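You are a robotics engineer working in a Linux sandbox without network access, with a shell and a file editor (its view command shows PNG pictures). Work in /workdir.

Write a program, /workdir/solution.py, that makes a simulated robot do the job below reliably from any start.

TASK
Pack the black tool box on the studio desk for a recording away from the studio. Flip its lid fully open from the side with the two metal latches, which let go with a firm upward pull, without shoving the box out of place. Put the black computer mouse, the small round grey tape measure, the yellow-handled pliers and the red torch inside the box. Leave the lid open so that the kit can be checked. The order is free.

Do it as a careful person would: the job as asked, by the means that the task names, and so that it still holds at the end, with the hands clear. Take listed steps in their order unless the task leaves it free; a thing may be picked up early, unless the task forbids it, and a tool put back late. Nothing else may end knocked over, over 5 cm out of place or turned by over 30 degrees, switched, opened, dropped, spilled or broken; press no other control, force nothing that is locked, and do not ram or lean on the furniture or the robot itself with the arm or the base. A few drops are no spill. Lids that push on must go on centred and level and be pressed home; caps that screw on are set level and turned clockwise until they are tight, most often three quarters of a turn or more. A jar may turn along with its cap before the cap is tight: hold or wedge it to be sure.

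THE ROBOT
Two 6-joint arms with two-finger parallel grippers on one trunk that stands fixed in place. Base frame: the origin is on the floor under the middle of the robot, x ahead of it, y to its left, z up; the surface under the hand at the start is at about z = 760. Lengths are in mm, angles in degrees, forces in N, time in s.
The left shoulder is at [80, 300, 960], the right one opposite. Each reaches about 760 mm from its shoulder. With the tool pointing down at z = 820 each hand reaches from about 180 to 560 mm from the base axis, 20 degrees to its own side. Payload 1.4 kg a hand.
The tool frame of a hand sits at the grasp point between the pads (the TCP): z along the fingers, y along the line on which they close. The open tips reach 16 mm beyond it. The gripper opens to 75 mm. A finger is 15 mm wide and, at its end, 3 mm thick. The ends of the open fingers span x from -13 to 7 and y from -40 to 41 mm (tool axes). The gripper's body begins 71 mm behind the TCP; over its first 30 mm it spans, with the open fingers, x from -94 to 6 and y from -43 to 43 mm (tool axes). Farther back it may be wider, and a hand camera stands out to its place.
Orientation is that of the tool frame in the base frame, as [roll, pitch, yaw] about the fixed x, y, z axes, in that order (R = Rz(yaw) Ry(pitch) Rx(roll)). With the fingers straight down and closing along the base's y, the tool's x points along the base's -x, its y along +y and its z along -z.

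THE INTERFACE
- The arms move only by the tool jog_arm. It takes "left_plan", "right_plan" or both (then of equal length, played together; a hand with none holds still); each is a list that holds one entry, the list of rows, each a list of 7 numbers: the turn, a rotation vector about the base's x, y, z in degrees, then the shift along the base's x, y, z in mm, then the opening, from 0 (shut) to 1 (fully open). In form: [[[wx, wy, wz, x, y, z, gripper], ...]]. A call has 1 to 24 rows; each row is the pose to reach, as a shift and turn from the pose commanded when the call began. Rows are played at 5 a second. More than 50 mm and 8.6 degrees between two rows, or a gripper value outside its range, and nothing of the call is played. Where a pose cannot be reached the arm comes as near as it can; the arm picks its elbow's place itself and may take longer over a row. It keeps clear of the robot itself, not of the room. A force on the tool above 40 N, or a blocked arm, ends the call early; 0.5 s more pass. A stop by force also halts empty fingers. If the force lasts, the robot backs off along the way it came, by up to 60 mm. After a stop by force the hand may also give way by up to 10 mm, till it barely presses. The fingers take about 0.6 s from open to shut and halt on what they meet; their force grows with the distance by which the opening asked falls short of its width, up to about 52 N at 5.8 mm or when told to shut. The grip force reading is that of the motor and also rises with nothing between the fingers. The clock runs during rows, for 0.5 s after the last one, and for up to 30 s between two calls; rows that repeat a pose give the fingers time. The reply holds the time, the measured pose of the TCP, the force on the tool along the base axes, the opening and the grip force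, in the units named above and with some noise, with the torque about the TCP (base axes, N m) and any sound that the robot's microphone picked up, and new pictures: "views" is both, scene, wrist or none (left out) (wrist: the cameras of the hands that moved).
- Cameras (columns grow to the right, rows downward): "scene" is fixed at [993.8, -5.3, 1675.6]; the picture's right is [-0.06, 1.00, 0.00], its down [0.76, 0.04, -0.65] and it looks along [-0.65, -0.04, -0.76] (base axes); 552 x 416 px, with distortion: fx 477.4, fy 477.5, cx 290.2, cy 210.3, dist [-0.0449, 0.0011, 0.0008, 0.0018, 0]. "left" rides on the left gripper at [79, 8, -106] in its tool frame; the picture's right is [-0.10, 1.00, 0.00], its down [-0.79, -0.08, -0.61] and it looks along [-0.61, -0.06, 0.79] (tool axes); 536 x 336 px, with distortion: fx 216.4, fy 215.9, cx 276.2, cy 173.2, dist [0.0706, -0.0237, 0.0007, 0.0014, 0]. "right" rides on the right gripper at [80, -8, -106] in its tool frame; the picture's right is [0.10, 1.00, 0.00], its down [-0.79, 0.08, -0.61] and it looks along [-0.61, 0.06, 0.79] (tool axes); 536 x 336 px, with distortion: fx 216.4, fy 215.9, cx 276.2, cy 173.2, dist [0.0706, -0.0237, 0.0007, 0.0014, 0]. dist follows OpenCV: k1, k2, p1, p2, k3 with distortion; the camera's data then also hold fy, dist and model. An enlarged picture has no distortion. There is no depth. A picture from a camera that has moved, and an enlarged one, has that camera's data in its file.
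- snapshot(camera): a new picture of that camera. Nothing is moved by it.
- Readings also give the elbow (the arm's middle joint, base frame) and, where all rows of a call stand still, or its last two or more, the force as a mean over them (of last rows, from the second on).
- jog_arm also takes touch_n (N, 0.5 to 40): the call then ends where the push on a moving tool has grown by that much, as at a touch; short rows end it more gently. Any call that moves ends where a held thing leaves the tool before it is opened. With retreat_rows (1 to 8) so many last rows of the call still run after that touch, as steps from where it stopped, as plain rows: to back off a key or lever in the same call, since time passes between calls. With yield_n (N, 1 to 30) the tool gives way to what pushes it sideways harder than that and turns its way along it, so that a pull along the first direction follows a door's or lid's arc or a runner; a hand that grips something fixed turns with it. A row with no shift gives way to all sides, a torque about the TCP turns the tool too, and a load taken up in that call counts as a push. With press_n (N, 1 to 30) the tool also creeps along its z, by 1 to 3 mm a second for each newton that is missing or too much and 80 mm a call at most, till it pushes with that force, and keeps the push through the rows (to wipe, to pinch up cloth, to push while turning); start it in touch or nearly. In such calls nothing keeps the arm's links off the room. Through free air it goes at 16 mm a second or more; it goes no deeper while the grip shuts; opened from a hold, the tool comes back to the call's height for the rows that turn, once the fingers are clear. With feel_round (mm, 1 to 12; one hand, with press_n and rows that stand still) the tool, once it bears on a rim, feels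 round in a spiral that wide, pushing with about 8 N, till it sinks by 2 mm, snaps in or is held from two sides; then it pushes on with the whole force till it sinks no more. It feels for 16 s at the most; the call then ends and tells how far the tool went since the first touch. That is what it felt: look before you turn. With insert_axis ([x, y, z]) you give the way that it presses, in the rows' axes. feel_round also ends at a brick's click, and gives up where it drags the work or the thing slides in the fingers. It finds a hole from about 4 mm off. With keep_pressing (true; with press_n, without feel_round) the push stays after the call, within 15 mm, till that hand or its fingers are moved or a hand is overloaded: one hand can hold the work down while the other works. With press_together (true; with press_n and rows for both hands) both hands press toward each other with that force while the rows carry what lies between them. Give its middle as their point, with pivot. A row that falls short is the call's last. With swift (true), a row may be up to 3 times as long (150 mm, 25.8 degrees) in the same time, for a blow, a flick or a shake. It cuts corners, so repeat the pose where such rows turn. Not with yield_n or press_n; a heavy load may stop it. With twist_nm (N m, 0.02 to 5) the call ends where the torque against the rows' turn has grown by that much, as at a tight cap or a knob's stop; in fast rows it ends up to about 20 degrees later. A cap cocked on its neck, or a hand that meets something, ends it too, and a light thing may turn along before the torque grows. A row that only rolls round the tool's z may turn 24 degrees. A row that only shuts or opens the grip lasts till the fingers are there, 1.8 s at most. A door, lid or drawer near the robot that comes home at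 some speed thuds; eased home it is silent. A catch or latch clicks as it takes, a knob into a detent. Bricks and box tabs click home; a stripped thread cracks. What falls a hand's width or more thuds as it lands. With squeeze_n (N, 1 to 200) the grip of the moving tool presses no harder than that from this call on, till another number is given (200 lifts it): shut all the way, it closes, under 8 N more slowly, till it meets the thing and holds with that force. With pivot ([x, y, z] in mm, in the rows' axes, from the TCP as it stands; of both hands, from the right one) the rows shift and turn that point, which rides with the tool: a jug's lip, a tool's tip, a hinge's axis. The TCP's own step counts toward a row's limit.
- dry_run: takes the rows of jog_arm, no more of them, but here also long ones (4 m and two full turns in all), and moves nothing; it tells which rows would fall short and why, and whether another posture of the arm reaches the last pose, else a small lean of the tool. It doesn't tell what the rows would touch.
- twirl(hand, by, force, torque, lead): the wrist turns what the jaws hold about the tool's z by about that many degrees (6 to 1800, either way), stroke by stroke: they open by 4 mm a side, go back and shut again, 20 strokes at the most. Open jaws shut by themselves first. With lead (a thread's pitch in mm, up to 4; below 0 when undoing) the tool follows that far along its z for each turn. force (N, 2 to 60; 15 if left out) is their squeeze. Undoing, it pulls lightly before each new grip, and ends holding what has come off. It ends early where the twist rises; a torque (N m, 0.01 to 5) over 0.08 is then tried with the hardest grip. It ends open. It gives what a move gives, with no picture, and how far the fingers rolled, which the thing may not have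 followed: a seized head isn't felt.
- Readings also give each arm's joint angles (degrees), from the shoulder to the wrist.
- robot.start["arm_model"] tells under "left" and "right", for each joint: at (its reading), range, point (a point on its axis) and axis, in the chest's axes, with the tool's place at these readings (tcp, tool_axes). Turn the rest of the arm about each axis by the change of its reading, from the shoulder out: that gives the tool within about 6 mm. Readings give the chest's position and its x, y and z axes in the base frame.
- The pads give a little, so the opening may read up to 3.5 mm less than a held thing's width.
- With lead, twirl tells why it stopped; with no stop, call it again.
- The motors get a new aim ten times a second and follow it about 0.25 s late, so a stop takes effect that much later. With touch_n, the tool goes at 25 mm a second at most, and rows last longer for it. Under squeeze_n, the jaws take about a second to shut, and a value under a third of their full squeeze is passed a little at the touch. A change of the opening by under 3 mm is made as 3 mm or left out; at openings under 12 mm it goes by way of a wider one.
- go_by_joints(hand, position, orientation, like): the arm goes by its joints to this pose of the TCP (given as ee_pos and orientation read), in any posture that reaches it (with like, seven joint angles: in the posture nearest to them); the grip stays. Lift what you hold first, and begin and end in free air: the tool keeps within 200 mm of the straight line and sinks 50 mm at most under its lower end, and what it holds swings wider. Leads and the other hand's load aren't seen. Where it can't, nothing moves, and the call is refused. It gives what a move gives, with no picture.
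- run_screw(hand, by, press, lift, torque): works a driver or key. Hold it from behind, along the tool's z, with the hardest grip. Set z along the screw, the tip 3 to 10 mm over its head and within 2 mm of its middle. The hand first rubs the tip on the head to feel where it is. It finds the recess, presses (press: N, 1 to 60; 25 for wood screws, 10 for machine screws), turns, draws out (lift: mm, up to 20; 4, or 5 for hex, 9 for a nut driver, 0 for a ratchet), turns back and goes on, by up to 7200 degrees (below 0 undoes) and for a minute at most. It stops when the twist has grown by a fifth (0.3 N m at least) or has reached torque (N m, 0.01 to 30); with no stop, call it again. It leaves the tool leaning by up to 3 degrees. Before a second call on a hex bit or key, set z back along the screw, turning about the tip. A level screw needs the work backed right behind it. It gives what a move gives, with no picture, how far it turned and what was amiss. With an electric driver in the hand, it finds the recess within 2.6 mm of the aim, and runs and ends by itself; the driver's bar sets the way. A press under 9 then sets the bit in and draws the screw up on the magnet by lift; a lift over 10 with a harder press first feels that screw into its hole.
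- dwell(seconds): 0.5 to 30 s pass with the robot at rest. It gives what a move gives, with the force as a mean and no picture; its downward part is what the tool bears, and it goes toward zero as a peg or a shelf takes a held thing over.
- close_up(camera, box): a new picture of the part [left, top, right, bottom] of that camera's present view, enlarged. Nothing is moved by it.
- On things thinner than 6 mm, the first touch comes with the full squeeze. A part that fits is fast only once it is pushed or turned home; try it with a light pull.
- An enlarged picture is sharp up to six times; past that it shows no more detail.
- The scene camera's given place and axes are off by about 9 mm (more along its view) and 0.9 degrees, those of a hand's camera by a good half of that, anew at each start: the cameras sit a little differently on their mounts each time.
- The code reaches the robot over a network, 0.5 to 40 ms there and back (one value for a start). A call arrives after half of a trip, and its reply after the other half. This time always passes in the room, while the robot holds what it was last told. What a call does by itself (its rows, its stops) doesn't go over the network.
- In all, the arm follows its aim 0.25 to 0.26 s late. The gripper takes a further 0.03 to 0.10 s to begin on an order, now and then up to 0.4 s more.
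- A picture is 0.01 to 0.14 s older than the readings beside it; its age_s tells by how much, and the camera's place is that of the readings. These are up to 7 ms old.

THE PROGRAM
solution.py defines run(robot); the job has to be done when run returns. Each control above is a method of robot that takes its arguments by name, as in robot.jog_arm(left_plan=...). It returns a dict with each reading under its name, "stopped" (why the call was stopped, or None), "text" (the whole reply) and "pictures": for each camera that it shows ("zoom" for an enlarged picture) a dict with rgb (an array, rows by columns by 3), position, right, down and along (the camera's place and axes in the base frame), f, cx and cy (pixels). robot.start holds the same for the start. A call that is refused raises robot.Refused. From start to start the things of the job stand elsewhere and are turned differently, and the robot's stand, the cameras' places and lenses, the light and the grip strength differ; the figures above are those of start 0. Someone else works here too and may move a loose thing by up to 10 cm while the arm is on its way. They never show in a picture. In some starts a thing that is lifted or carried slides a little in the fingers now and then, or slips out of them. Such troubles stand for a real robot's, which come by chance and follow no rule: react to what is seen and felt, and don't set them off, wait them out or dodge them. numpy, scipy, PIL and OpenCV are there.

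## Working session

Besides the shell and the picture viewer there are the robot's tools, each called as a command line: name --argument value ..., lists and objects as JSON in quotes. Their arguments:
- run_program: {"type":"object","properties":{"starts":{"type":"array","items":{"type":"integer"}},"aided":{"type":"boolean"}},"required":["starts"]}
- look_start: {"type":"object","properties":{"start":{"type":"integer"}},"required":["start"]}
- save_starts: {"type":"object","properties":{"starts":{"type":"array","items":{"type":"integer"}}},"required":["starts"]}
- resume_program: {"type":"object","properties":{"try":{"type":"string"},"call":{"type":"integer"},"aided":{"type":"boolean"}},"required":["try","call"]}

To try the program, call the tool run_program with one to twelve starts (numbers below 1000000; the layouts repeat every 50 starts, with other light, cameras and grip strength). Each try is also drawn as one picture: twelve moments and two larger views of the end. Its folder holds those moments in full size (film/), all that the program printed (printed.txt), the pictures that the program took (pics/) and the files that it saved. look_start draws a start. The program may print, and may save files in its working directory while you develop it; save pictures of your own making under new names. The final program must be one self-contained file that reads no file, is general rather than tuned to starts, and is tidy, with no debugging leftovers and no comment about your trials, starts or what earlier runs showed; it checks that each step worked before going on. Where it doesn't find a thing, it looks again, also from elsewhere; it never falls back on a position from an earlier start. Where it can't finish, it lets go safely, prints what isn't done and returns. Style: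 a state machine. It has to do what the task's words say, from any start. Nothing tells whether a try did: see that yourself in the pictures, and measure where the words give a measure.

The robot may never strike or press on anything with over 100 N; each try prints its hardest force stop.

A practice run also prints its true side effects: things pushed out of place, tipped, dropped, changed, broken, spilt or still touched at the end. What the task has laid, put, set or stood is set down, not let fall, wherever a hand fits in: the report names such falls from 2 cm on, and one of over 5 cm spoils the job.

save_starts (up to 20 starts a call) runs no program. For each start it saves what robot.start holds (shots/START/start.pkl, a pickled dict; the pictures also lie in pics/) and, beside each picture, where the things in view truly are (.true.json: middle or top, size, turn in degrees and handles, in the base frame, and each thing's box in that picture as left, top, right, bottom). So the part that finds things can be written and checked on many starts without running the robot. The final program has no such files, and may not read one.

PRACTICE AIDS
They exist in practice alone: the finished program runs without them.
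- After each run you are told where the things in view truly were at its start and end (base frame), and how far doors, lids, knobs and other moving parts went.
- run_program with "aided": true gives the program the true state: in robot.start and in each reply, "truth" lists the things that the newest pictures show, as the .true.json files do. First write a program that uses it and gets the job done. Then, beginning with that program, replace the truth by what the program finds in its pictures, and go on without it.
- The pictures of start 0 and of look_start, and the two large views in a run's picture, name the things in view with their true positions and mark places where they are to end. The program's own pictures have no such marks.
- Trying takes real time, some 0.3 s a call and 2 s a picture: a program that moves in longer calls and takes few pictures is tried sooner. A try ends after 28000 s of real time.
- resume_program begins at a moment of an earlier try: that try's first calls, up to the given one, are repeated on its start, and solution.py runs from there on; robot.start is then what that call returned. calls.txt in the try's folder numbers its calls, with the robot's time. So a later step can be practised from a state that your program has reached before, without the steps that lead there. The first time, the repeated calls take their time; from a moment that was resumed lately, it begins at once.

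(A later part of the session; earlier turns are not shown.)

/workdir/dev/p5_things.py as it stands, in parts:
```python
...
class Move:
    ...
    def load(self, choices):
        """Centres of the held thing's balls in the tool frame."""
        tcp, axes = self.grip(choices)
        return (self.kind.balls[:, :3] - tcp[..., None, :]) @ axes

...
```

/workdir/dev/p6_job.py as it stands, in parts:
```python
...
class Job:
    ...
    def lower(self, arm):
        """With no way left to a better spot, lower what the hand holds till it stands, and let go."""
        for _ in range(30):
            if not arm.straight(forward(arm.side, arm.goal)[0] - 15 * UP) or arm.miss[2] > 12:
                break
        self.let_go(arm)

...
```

```bash
cd /workdir; sed -n 1448,1860p solution.py
```

```text
FAINT, HOPELESS = 0.2, -70.0


def own(side, q):
    """A posture of the right arm, mirrored for the left one."""
    return q * np.array([-SIDES[side], 1, 1, 1, -SIDES[side], -SIDES[side]])


class Job:
    """The state machine: each state is a method that returns the name of the next one."""

    def __init__(self, robot):
        self.robot = robot
        self.arms = {side: Arm(robot, side) for side in SIDES}
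        self.arms["right"].other, self.arms["left"].other = self.arms.values()
        self.things = [Thing(forms) for forms in FORMS]
        self.views, self.bystanders, self.brink, self.box, self.home, self.reach = [], [], None, None, None, None
        self.thing, self.move = None, None
        self.latched, self.light_press = True, 1.5
        self.tries, self.rounds, self.failures, self.returns = 0, 0, 0, 0

    # -- helpers

    def room(self, but=None):
        """What stands still, without the box."""
        return FIXED + self.bystanders + [solid for thing in self.things if thing is not but and not thing.held
                                          for solid in thing.solids()]

    def around(self, arm):
        """Everything that an arm keeps clear of on its way."""
        return self.room() + self.box.solids() + arm.other.solids(margin=15)

    def on_desk(self, places):
        return self.brink.distance(frames(places)[0]) > 0

    def go(self, arm, q, margin=35.0):
        if not arm.travel(q, self.around(arm), margin):
            raise Failed("the %s arm met something on its way" % arm.side)

    def park(self, arm):
        self.go(arm, own(arm.side, PARK))

    # -- looking round

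    def survey(self):
        """Take pictures all round, calibrate the arms by them, and find the box, the things and what stands near."""
        high, first = FIXED + [UNSEEN], not self.views
        for arm in self.arms.values() if first else ():
            self.views.append(View(arm.side, self.robot.start))
            tcp = arm.pose[0]
            arm.straight(np.append(tcp[:2], max(tcp[2], DESK + 235)), step=30)
            arm.travel(own(arm.side, PARK), high)
        for arm in self.arms.values():
            for q in SURVEY if first else SURVEY[RANDOM.permutation(len(SURVEY))[:5]] + RANDOM.uniform(-9, 9, (5, 6)) * (1, 0, 0, 0, 1, 1):
                arm.travel(own(arm.side, q), high + arm.other.solids(), 20)
                self.views.append(arm.look())
            arm.travel(own(arm.side, PARK), high + arm.other.solids(), 20)
        matches = calibrate(self.views, {side: arm.calibration for side, arm in self.arms.items()})
        for arm in self.arms.values():
            arm.goal = arm.q
        place, score = BOX_LOOK.locate(self.views, (330, -250), (760, 350), tries=3)[0]
        if matches < 150 or score < 0.45:
            raise Failed("the box is not clearly seen")
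        self.box, self.brink, self.bystanders = Box(place), desk_brink(self.views), [seen_chest(self.views)]
        for thing in self.things:
            thing.place, score = thing.kind.look.locate(self.views, *REGION, self.box.solids(), allowed=self.on_desk)[0]
            thing.seen = score > thing.kind.sure + 0.12
        for look, count, height, radius in ((BOTTLE_LOOK, 1, 215, 36), (CUP_LOOK, 2, 95, 45)):
            for place, score in look.locate(self.views, (300, -650), (740, 600), self.box.solids() + self.bystanders, tries=16)[:count]:
                if score > 0.33:
                    self.bystanders.append(Solid([*place[:2], DESK], (0, 0, height - 0.6 * radius), radius=radius))
        return "find_latches"

    def find_latches(self):
        """Look the box's long sides in the face till it is clear which has the latches and which the hinges."""
        boxes, views = [Box(self.box.place + (0, 0, yaw)) for yaw in (0, 180)], []
        for _ in range(3):
            for box in boxes:
                points, facing = pose_of(box.frame, grid((-130, 130), [-108], [135]))[0], -box.frame[1][:, 1]
                if facing[0] < 0.5:
                    views.append(self.look_at(self.arms.values(), points, 300, box.body(), views, facing))
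            scores = [box.fittings(self.views) + box.fittings(views) for box in boxes]
            if np.ptp(scores) > 0.3:
                break
        self.box = boxes[np.argmax(scores)]
        self.home = self.box.place.copy()
        return "choose"

    def look_at(self, arms, points, distance, screens, earlier, facing=UP):
        """A picture of some points on a face, by the arm that sees them best and from another side than `earlier` views."""
        def score(q):
            tcp, axes, _ = forward(arm.side, q)
            eye = tcp + apply(axes, CAMERA)
            x, y, z = np.moveaxis(unit(points - eye[:, None]) @ axes, -1, 0)
            down, across, ray = abs(np.degrees(np.arctan2(-x, z)) - 17), abs(np.degrees(np.arcsin(y))), unit(middle - eye)
            value = -(2 * np.maximum(down - 11, 0) + 2 * np.maximum(across - 33, 0) + 0.3 * (down + across)).mean(1)
            value -= 0.1 * abs(np.linalg.norm(middle - eye, axis=1) - distance) + 60 * np.maximum(ray @ facing + 0.75, 0)
            value -= 0.04 * np.linalg.norm((q - arm.goal) * Q_WEIGHT, axis=1) + 60 * sum(s.hides(eye, middle) for s in screens)
            value -= sum(60 * np.maximum(0.5 - np.linalg.norm(ray - unit(middle - view.position), axis=1), 0) for view in earlier)
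            return value + 2 * room_and_gap(arm.side, q, arm.balls, solids, 40)

        plans, middle = [], points.mean(0)
        for arm in arms:
            arm.opening, solids = OPEN, self.around(arm)
            plans.append((*search(score, Q_LOW + 12, Q_HIGH - 12, 4000, 7), arm))
        q, _, arm = max(plans, key=lambda plan: plan[1])
        self.go(arm, q)
        return arm.look()

    def find_box(self):
        """Look at the box and correct its place and its lid's angle. A lid that is far past its balance rests on its stop."""
        box, views = self.box, []
        corners = grid((-190, 190), (-95, 95), [125])
        points = np.vstack([pose_of(frame, corners)[0] for frame in (box.frame, box.frame, box.lid_frame(box.angle))])
        screens = [box.block(box.lid_frame(box.angle), (0, 0, 150), (260, 140, 30))] if box.is_open else []
        for reach, least in ((45, 0.3), (120, 0.28), (120, 0.24)):
            for arm in self.arms.values():
                views.append(self.look_at([arm], points, 450, screens, views))
            fits = [box.fit(views, reach, (0, 4)), (None, 0) if self.latched else box.fit(views, reach, (80, 108))]
            (_, rival), (state, score) = sorted(fits, key=lambda fit: fit[1])
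            if score > max(least, rival + 0.06) and np.linalg.norm(state[:2] - box.place[:2]) < 0.8 * reach:
                if state[3] > 92:
                    state = Box(state[:3], Box.WIDE_OPEN).fit(views, 36, Box.WIDE_OPEN + np.array([-0.5, 0.5]))[0]
                unmoved = box.is_open and np.linalg.norm(state[:2] - box.place[:2]) < 15
                box.place, box.angle = (state[:3] + box.place) / 2 if unmoved else state[:3], state[3]
                self.home = self.home if self.tries else box.place.copy()
                return
        raise Failed("the box is not where it was")

    def spot(self, thing, centre, reach, in_box):
        """Look at an area from two sides, then more closely at its likeliest spot.

        Returns by how much the best find there passes for the thing, and its form and place.
        """
        def allowed(places):
            free = gap(frames(places, level + 17)[0][:, None], 0, [MAST] + taken) > 6
            return (self.box.contains(places) == in_box) & self.on_desk(places) & (free | (in_box and thing.packed))

        def doubt(kind, place):
            bulk = kind.solid(place)
            overlaps = not in_box and gap(bulk.centres, bulk.radii, [MAST] + taken) < -8
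            return thing.doubt(place) + 0.12 * overlaps

        level, aim, views = DESK + in_box * Box.FLOOR, centre, []
        taken = [solid for other in self.things if other.seen and other is not thing for solid in other.solids()]
        screens = self.box.solids() + self.bystanders
        for _ in range(4):
            points = np.append(aim, level + 20) + grid((-1, 1), (-1, 1), [0]) * (reach / 2 if len(views) < 2 else 30)
            views.append(self.look_at(self.arms.values(), points, 280, self.box.solids(), views))
            if len(views) > 1:
                finds = [(score - kind.sure - doubt(kind, place), kind, place) for kind in thing.forms
                         for place, score in kind.look.locate(views, centre - reach, centre + reach, screens, level, 20, allowed)]
                margin, kind, place = max(finds, key=lambda find: find[0])
                if margin > 0.08 * (len(views) == 2) or margin + kind.sure < FAINT:
                    break
                aim = place[:2]
        return margin, kind, place

    def seek(self, thing, areas):
        """Search areas (centre, reach, in the box, handicap), the likeliest first, and take the best find; False if none will do."""
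        finds = []
        for centre, reach, in_box, handicap in areas:
            margin, kind, place = self.spot(thing, centre, reach, in_box)
            finds.append((margin - handicap, kind, place, in_box))
            if margin - handicap > 0.1 * (len(finds) > 1):
                break
        margin, kind, place, in_box = max(finds, key=lambda find: find[0])
        thing.seen = margin + thing.doubt(place) > 0
        if thing.seen:
            thing.kind, thing.place, thing.packed = kind, place, in_box
        return thing.seen

    def find(self):
        """Look for a thing round its last place, then all over the desk, and in the box if it may have fallen in.

        Where it shows nowhere else, a fainter likeness at its last place will do: it may lie askew there.
        """
        thing, last = self.thing, self.thing.place[:2]
        wide = sorted(grid((310, 580), (-400, -60, 280)), key=lambda centre: np.linalg.norm(centre - last))
        areas = [(last, 150, False, 0)] + [(centre, 180, False, 0) for centre in wide]
        may_be_inside = self.box.is_open and thing.lifted
        over = may_be_inside and self.box.contains(thing.place)
        if may_be_inside:
            areas.insert(0 if over else len(areas), (self.box.place[:2], 200, True, 0 if over else 0.1))
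        if not self.seek(thing, areas):
            thing.tries += 2
            if not self.seek(thing, [(last, 70, over, -0.2 + 0.1 * over)]):
                print("The %s is not to be seen." % thing.kind.name)
        return "choose"

    # -- the lid

    def come_to_bar(self, lift):
        arm = self.arms[lift.side]
        arm.opening = 50.0
        self.go(arm, lift.posture(0, 30))
        arm.settle()
        return arm

    def take_bar(self, arm, lift, firmly=False):
        """Grip the carry bar with the fingertips down on the lid, and note how the hand then lies in the box's frame.

        A firm press seats it deep between the pads for a hard pull, but would latch a free lid again.
        Where even the light press does that, it is made lighter.
        """
        arm.grip(50, 200)
        arm.weight, clicks = 0.0, arm.clicks
        for arm.opening, back in ((50.0, 8), (29.0, 0)):
            arm.straight(*lift.poses(1.5, back), step=3 + back / 2)
        arm.weight, arm.opening = -7.0 if firmly else -self.light_press, 0.0
        for arm.squeeze, rows in ((2, 5), (200 if firmly else 18, 3)):
            arm.play([arm.goal] * rows)
        if arm.clicks > clicks and not firmly:
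            self.light_press = max(self.light_press - 0.8, -0.5)
        self.check_bar(arm)
        origin, axes = self.box.frame
        self.box.place[:2] += (arm.miss @ axes[:, 1]) * axes[:2, 1]
        lift.held = (arm.pose[0] - self.box.frame[0]) @ axes, axes.T @ arm.pose[1]

    def check_bar(self, arm):
        if not 14 < arm.width < 30:
            raise Failed("the carry bar is not in the hand")

    def leave_bar(self, arm, lift, angle):
        arm.grip(50)
        arm.weight, arm.trim = 0.0, np.zeros(6)
        arm.straight(*lift.poses(angle, 30))

    def move_bar(self, arm, lift, height):
        """Bring the bar over the box's own place, with the box hanging by `height` or sliding on the desk.

        False if it comes up too easily for the whole box to hang from it.
        """
        tcp, axes = pose_of(Box(self.home).frame, *lift.held)
        arm.weight, arm.trim = BOX_WEIGHT if height else LID_WEIGHT - 1, np.zeros(6)
        aim = inverse(arm.side, tcp + (height or 2) * UP, axes, nearest=True)
        arm.follow(joint_line(arm.q, aim), 8)
        for _ in range(8):
            miss = arm.miss * (1, 1, height > 0)
            self.check_bar(arm)
            if miss[2] > 12:
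                return False
            if np.linalg.norm(miss) < (4 if height else 7) or max(abs(arm.trim)) > 9:
                break
            trim = arm.trim + swung(arm.side, aim, -0.7 * miss) - aim
            arm.trim = trim * min(1, 10 / max(abs(trim)))
            arm.play([aim] * 2)
        self.box.place = self.home + np.append((arm.pose[0] - tcp)[:2], rotvec(arm.pose[1] @ axes.T)[2])
        return True

    def lower_bar(self, arm, lift):
        """Let the bar down in a grip that it can turn in, never drawing the lid shut, and tell from the hand where the box stands."""
        self.check_bar(arm)
        arm.weight, arm.trim, arm.squeeze = LID_WEIGHT, np.zeros(6), 14
        arm.play([arm.q] * 2)
        back = self.box.frame[1][:, 1]
        self.box.place[:2] += max((arm.pose[0] - lift.holding(lift.angle_at(arm.pose[0]))[0]) @ back, 0) * back[:2]
        arm.weight = LID_WEIGHT / 2
        arm.follow(joint_line(arm.q, inverse(arm.side, *lift.holding(1.5), nearest=True)), 8)
        arm.play([arm.goal] * 3)
        self.check_bar(arm)
        self.box.place[:2] += arm.miss[:2]

    def set_back(self, arm, lift):
        """Where the box has shifted, draw it back to its own place by the bar; by a free lid only from far off."""
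        if np.linalg.norm((self.box.place - self.home) * (1, 1, 2)) > (12 if self.latched else 24):
            arm.squeeze = 200 if self.latched else 18
            arm.play([arm.q] * 2)
            self.move_bar(arm, lift, 0)
            self.lower_bar(arm, lift)

    def lid_comes(self, arm, lift):
        """In a light grip, lead the lid along its arc with a pull too weak for the whole box; True if it follows."""
        arm.squeeze, arm.trim, angles = 18, np.zeros(6), [0.0]
        for arm.weight in (7, 8.5) + (9.5,) * 6:
            lead = angles[-1] + 4.5
            arm.play([lift.rolled(*lift.holding(lead), 0, -1.5 * lead)] * 5)
            if arm.width < 14:
                self.light_press = min(self.light_press + 0.6, 2.7)
            self.check_bar(arm)
            angles.append(lift.angle_at(arm.pose[0]))
            if angles[-1] > min(angles[1] + 5.5, 14):
                return True
            if len(angles) > 4 and angles[-1] < angles[-3] + 1:
                break
        return False

    def plan_unlatch(self):
        plans, plane = [], self.box.frame[1][:, 1:]
        for (side, arm), style in itertools.product(self.arms.items(), (Flick, Knock)):
            lift = max((Lift(self.box, side, angle, self.room(), style.LEAN, BOX_WEIGHT * (style.HANG > 0)) for angle in (18, 8)),
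                       key=lambda lift: min(lift.value, 5) + 0.4 * lift.angle)
            if lift.value > -15:
                holder = [solid for tug in ((0, 0), style.TUG) for solid in arm.solids(swung(side, lift.posture(0), plane @ tug), 12)]
                plans.append((lift, style(self.box, arm.other.side, self.room() + holder)))
        if not plans:
            raise Failed("the carry bar is out of reach")
        return max(plans, key=lambda plan: min(plan[0].value, 0) + plan[0].value + plan[1].value)

    def jolt(self, arm, lift, blow, level):
        """Both hands' brisk rows; they end with the box on the desk and the striking hand clear."""
        def tugged(back, up, roll):
            return arm.order(swung(arm.side, lift.rolled(tcp, axes, roll, 0), self.box.frame[1] @ (0, back, up)))

        helper, (tugs, strokes) = arm.other, blow.LEVELS[level]
        if blow.HANG and not self.move_bar(arm, lift, blow.HANG):
            return
        height = blow.HANG and arm.pose[0][2] - DESK - lift.held[0][2]
        helper.follow(joint_line(helper.goal, blow.posture(blow.START, height=height)), 10)
        helper.settle()
        self.check_bar(arm)
        tcp, axes, _ = forward(arm.side, arm.goal)
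        rows = [tugged(*tug) for tug in tugs]
        arm.weight, arm.trim = LID_WEIGHT, np.zeros(6)
        rows += [tugged(*tug) for tug in blow.EASE]
        if not jog({arm: rows, helper: [helper.order(blow.posture(shift, height=height)) for shift in strokes]}, swift=True):
            arm.play([arm.q])
        helper.follow(joint_line(helper.goal, blow.posture(blow.CLEAR)), 20)

    def unlatch(self):
        """One hand pulls the carry bar up firmly. Where that only lifts the box, the other one jolts it as well.

        A click tells that the latches had let go and have caught again; that try needs no harder one after it.
        """
        (lift, blow), planned = self.plan_unlatch(), self.box.place[:2].copy()
        helper = self.arms[blow.side]
        self.park(helper.other)
        helper.opening = 0.0
        self.go(helper, blow.posture(blow.CLEAR), 25)
        arm = self.come_to_bar(lift)
        while True:
            if self.tries:
                self.take_bar(arm, lift)
                self.latched, clicks = not self.lid_comes(arm, lift), arm.clicks
                self.lower_bar(arm, lift)
                self.set_back(arm, lift)
                self.latched = self.latched or arm.clicks > clicks
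            if not self.latched or self.tries > LID_TRIES or np.linalg.norm(self.box.place[:2] - planned) > 25:
                break
            self.take_bar(arm, lift, firmly=True)
            in_vain, self.tries = self.tries - arm.clicks, self.tries + 1
            if in_vain > 0:
                self.jolt(arm, lift, blow, int(in_vain % 3 != 1))
            else:
                self.move_bar(arm, lift, 10)
            self.lower_bar(arm, lift)
            if arm.adrift:
                raise Failed("the hands were stopped short")
        self.leave_bar(arm, lift, 0)
        self.find_box()
        return "choose"

    def plan_lid(self):
        room = self.room()
        plans = [(Lift(self.box, side, 103, room + arm.other.solids(own(arm.other.side, PARK))), None) for side, arm in self.arms.items()]
        for angle in (20, 14, 9):
            if max(lift.value for lift, _ in plans) > 6:
                break
            for side, arm in self.arms.items():
                lift = Lift(self.box, side, angle, room)
                if lift.value > -10:
                    holder = arm.solids(lift.posture(0)) + arm.solids(lift.posture(angle))
                    push = Push(self.box, arm.other.side, angle, room, holder)
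                    lift.value = min(lift.value, push.value + 6)
                    plans.append((lift, push))
        return max(plans, key=lambda plan: plan[0].value)

    def swing_lid(self, arm, lift):
        """Lead the lid along its arc. Higher up the grip eases, so that the bar turns in it without dragging the box."""
        angles, twist = np.linspace(9, lift.angle, int((lift.angle - 9) / 3.5) + 2)[1:], -0.25 * self.box.frame[1][:, 0]
        for arm.squeeze, part in ((18, angles[angles < 42]), (9, angles[angles >= 42])):
            jog({arm: [arm.order(lift.posture(angle), self.box.lid_load(angle), twist) for angle in part]})
            self.check_bar(arm)

    def open_lid(self):
        """Raise the lid by its bar; where that hand cannot take it all the way, the other one pushes it over."""
        lift, push = self.plan_lid()
        helper = self.arms[lift.side].other
        self.park(helper)
        if push:
            self.park(helper.other)
            helper.opening = 0.0
            self.go(helper, push.posture(push.first, 70))
            helper.settle()
        arm = self.come_to_bar(lift)
        self.take_bar(arm, lift)
        self.latched = not self.lid_comes(arm, lift)
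        if self.latched:
            self.lower_bar(arm, lift)
            raise Failed("the lid does not come up")
        self.swing_lid(arm, lift)
        if push:
            helper.straight(*push.poses(push.first), step=10)
            helper.weight = LID_WEIGHT / 3
            helper.play(push.posture(np.linspace(push.first, push.wedge, 4)))
        self.leave_bar(arm, lift, lift.angle)
        self.box.angle = lift.angle if push else Box.WIDE_OPEN
        self.park(arm)
        if push:
            helper.play(push.posture(np.arange(push.wedge, push.LAST, 2.5)))
            helper.weight = 0.0
            helper.straight(helper.pose[0] - 25 * self.box.frame[1][:, 1])
            helper.opening = OPEN
            self.box.angle = Box.WIDE_OPEN
            self.park(helper)
        self.find_box()
        if not self.box.is_open:
            raise Failed("the lid did not stay open")
        return "choose"

    # -- the things

    def plan_move(self, thing):
```

```bash
cd /workdir; ls -d runs/077* runs/078*; d=$(ls -d runs/078* | head -1); ls $d; head -5 $d/calls.txt | cut -c1-300; for d in runs/077* runs/078*; do echo "== $d"; grep -n -i "swift" $d/calls.txt | cut -c1-260; echo "-- printed:"; cut -c1-200 $d/printed.txt; done
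```

```text
runs/077_start12614
runs/077_start166594
runs/077_start59926
runs/077_start9612
runs/078_start103617
runs/078_start143059
runs/078_start145403
runs/078_start40454
runs/078_start52849
runs/078_start89948
calls.txt
film
film.png
pics
printed.txt
solution.py
1 1.8 s jog_arm
2 4.3 s jog_arm
3 6.0 s jog_arm
4 8.8 s jog_arm
5 12.2 s jog_arm
== runs/077_start12614
-- printed:
unlatch: the hands were stopped short
unlatch: the carry bar is not in the hand
The kit is in the box and the lid is open.
== runs/077_start166594
-- printed:
unlatch: the carry bar is not in the hand
unlatch: the hands were stopped short
recover: the left arm met something on its way
The kit is in the box and the lid is open.
== runs/077_start59926
-- printed:
The kit is in the box and the lid is open.
== runs/077_start9612
-- printed:
put: the right arm met something on its way
The kit is in the box and the lid is open.
== runs/078_start103617
-- printed:
pick: the pliers has slipped
pick: the pliers has slipped
put: the right arm met something on its way
The kit is in the box and the lid is open.
== runs/078_start143059
-- printed:
open_lid: the carry bar is not in the hand
The kit is in the box and the lid is open.
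== runs/078_start145403
-- printed:
unlatch: the hands were stopped short
The kit is in the box and the lid is open.
== runs/078_start40454
-- printed:
The kit is in the box and the lid is open.
== runs/078_start52849
-- printed:
The kit is in the box and the lid is open.
== runs/078_start89948
-- printed:
unlatch: the carry bar is not in the hand
The kit is in the box and the lid is open.
```

```bash
cd /workdir; cat dev/ends.py | head -40; python3 - <<'E'
import json,glob
for s in (59926,9612,166594,12614,40454,103617,145403,52849,143059,89948):
    f=glob.glob(f'shots/{s%50}/**/*scene*.true.json',recursive=True)
    t=json.load(open(f[0]))
    items=t if isinstance(t,list) else t.get('things',t)
    for it in (items if isinstance(items,list) else items.values()):
        if 'box' in json.dumps(it.get('name','')).lower():
            print(s,s%50,json.dumps(it)[:330]); break
E
```

```text
import sys,cv2,numpy as np
ims=[cv2.imread('/workdir/runs/%s/film.png'%r)[600:,40:600] for r in sys.argv[1:]]
ims=[np.clip(255*(i/255.)**.7,0,255).astype(np.uint8) for i in ims]
for i,r in zip(ims,sys.argv[1:]): cv2.putText(i,r,(20,20),0,.6,(255,255,255),1)
ims+=[0*ims[0]]*(len(ims)%2)
cv2.imwrite('/workdir/view/v.png',np.vstack([np.hstack(ims[i:i+2]) for i in range(0,len(ims),2)]))
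59926 26 {"name": "tool box lid", "centre": [487.0, 196.0, 927.0], "handles": [[382.0, 179.0, 890.0]], "moves": "turns", "axis": [-0.16, 0.99, 0.0], "pivot": [593.0, 213.0, 884.0], "now": -0.0, "shut_open": [0.0, 105.0], "box": [166, 211, 446, 435]}
9612 12 {"name": "tool box lid", "centre": [520.0, 64.0, 927.0], "handles": [[416.0, 41.0, 890.0]], "moves": "turns", "axis": [-0.21, 0.98, 0.0], "pivot": [625.0, 86.0, 884.0], "now": -0.0, "shut_open": [0.0, 105.0], "box": [168, 262, 446, 435]}
166594 44 {"name": "tool box lid", "centre": [480.0, 90.0, 927.0], "handles": [[474.0, -16.0, 890.0]], "moves": "turns", "axis": [-1.0, 0.05, 0.0], "pivot": [486.0, 197.0, 884.0], "now": -0.0, "shut_open": [0.0, 105.0], "box": [306, 177, 483, 371]}
12614 14 {"name": "tool box lid", "centre": [581.0, 35.0, 927.0], "handles": [[475.0, 39.0, 890.0]], "moves": "turns", "axis": [0.04, 1.0, 0.0], "pivot": [688.0, 31.0, 884.0], "now": -0.0, "shut_open": [0.0, 105.0], "box": [149, 196, 330, 435]}
40454 4 {"name": "tool box lid", "centre": [445.0, 45.0, 927.0], "handles": [[339.0, 51.0, 890.0]], "moves": "turns", "axis": [0.06, 1.0, 0.0], "pivot": [552.0, 39.0, 884.0], "now": -0.0, "shut_open": [0.0, 105.0], "box": [141, 134, 291, 282]}
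103617 17 {"name": "tool box lid", "centre": [595.0, 125.0, 927.0], "handles": [[489.0, 116.0, 890.0]], "moves": "turns", "axis": [-0.08, 1.0, 0.0], "pivot": [702.0, 134.0, 884.0], "now": -0.0, "shut_open": [0.0, 105.0], "box": [306, 113, 414, 242]}
145403 3 {"name": "tool box lid", "centre": [499.0, 205.0, 927.0], "handles": [[605.0, 208.0, 890.0]], "moves": "turns", "axis": [0.03, -1.0, 0.0], "pivot": [392.0, 202.0, 884.0], "now": -0.0, "shut_open": [0.0, 105.0], "box": [270, 166, 478, 317]}
52849 49 {"name": "tool box lid", "centre": [570.0, 96.0, 927.0], "handles": [[675.0, 109.0, 890.0]], "moves": "turns", "axis": [0.12, -0.99, 0.0], "pivot": [464.0, 83.0, 884.0], "now": -0.0, "shut_open": [0.0, 105.0], "box": [118, 193, 409, 435]}
143059 9 {"name": "tool box lid", "centre": [570.0, 130.0, 927.0], "handles": [[464.0, 120.0, 890.0]], "moves": "turns", "axis": [-0.09, 1.0, 0.0], "pivot": [677.0, 140.0, 884.0], "now": -0.0, "shut_open": [0.0, 105.0], "box": [141, 169, 289, 396]}
89948 48 {"name": "tool box lid", "centre": [557.0, 101.0, 927.0], "handles": [[653.0, 56.0, 890.0]], "moves": "turns", "axis": [-0.42, -0.91, 0.0], "pivot": [460.0, 146.0, 884.0], "now": -0.0, "shut_open": [0.0, 105.0], "box": [281, 192, 521, 369]}
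```

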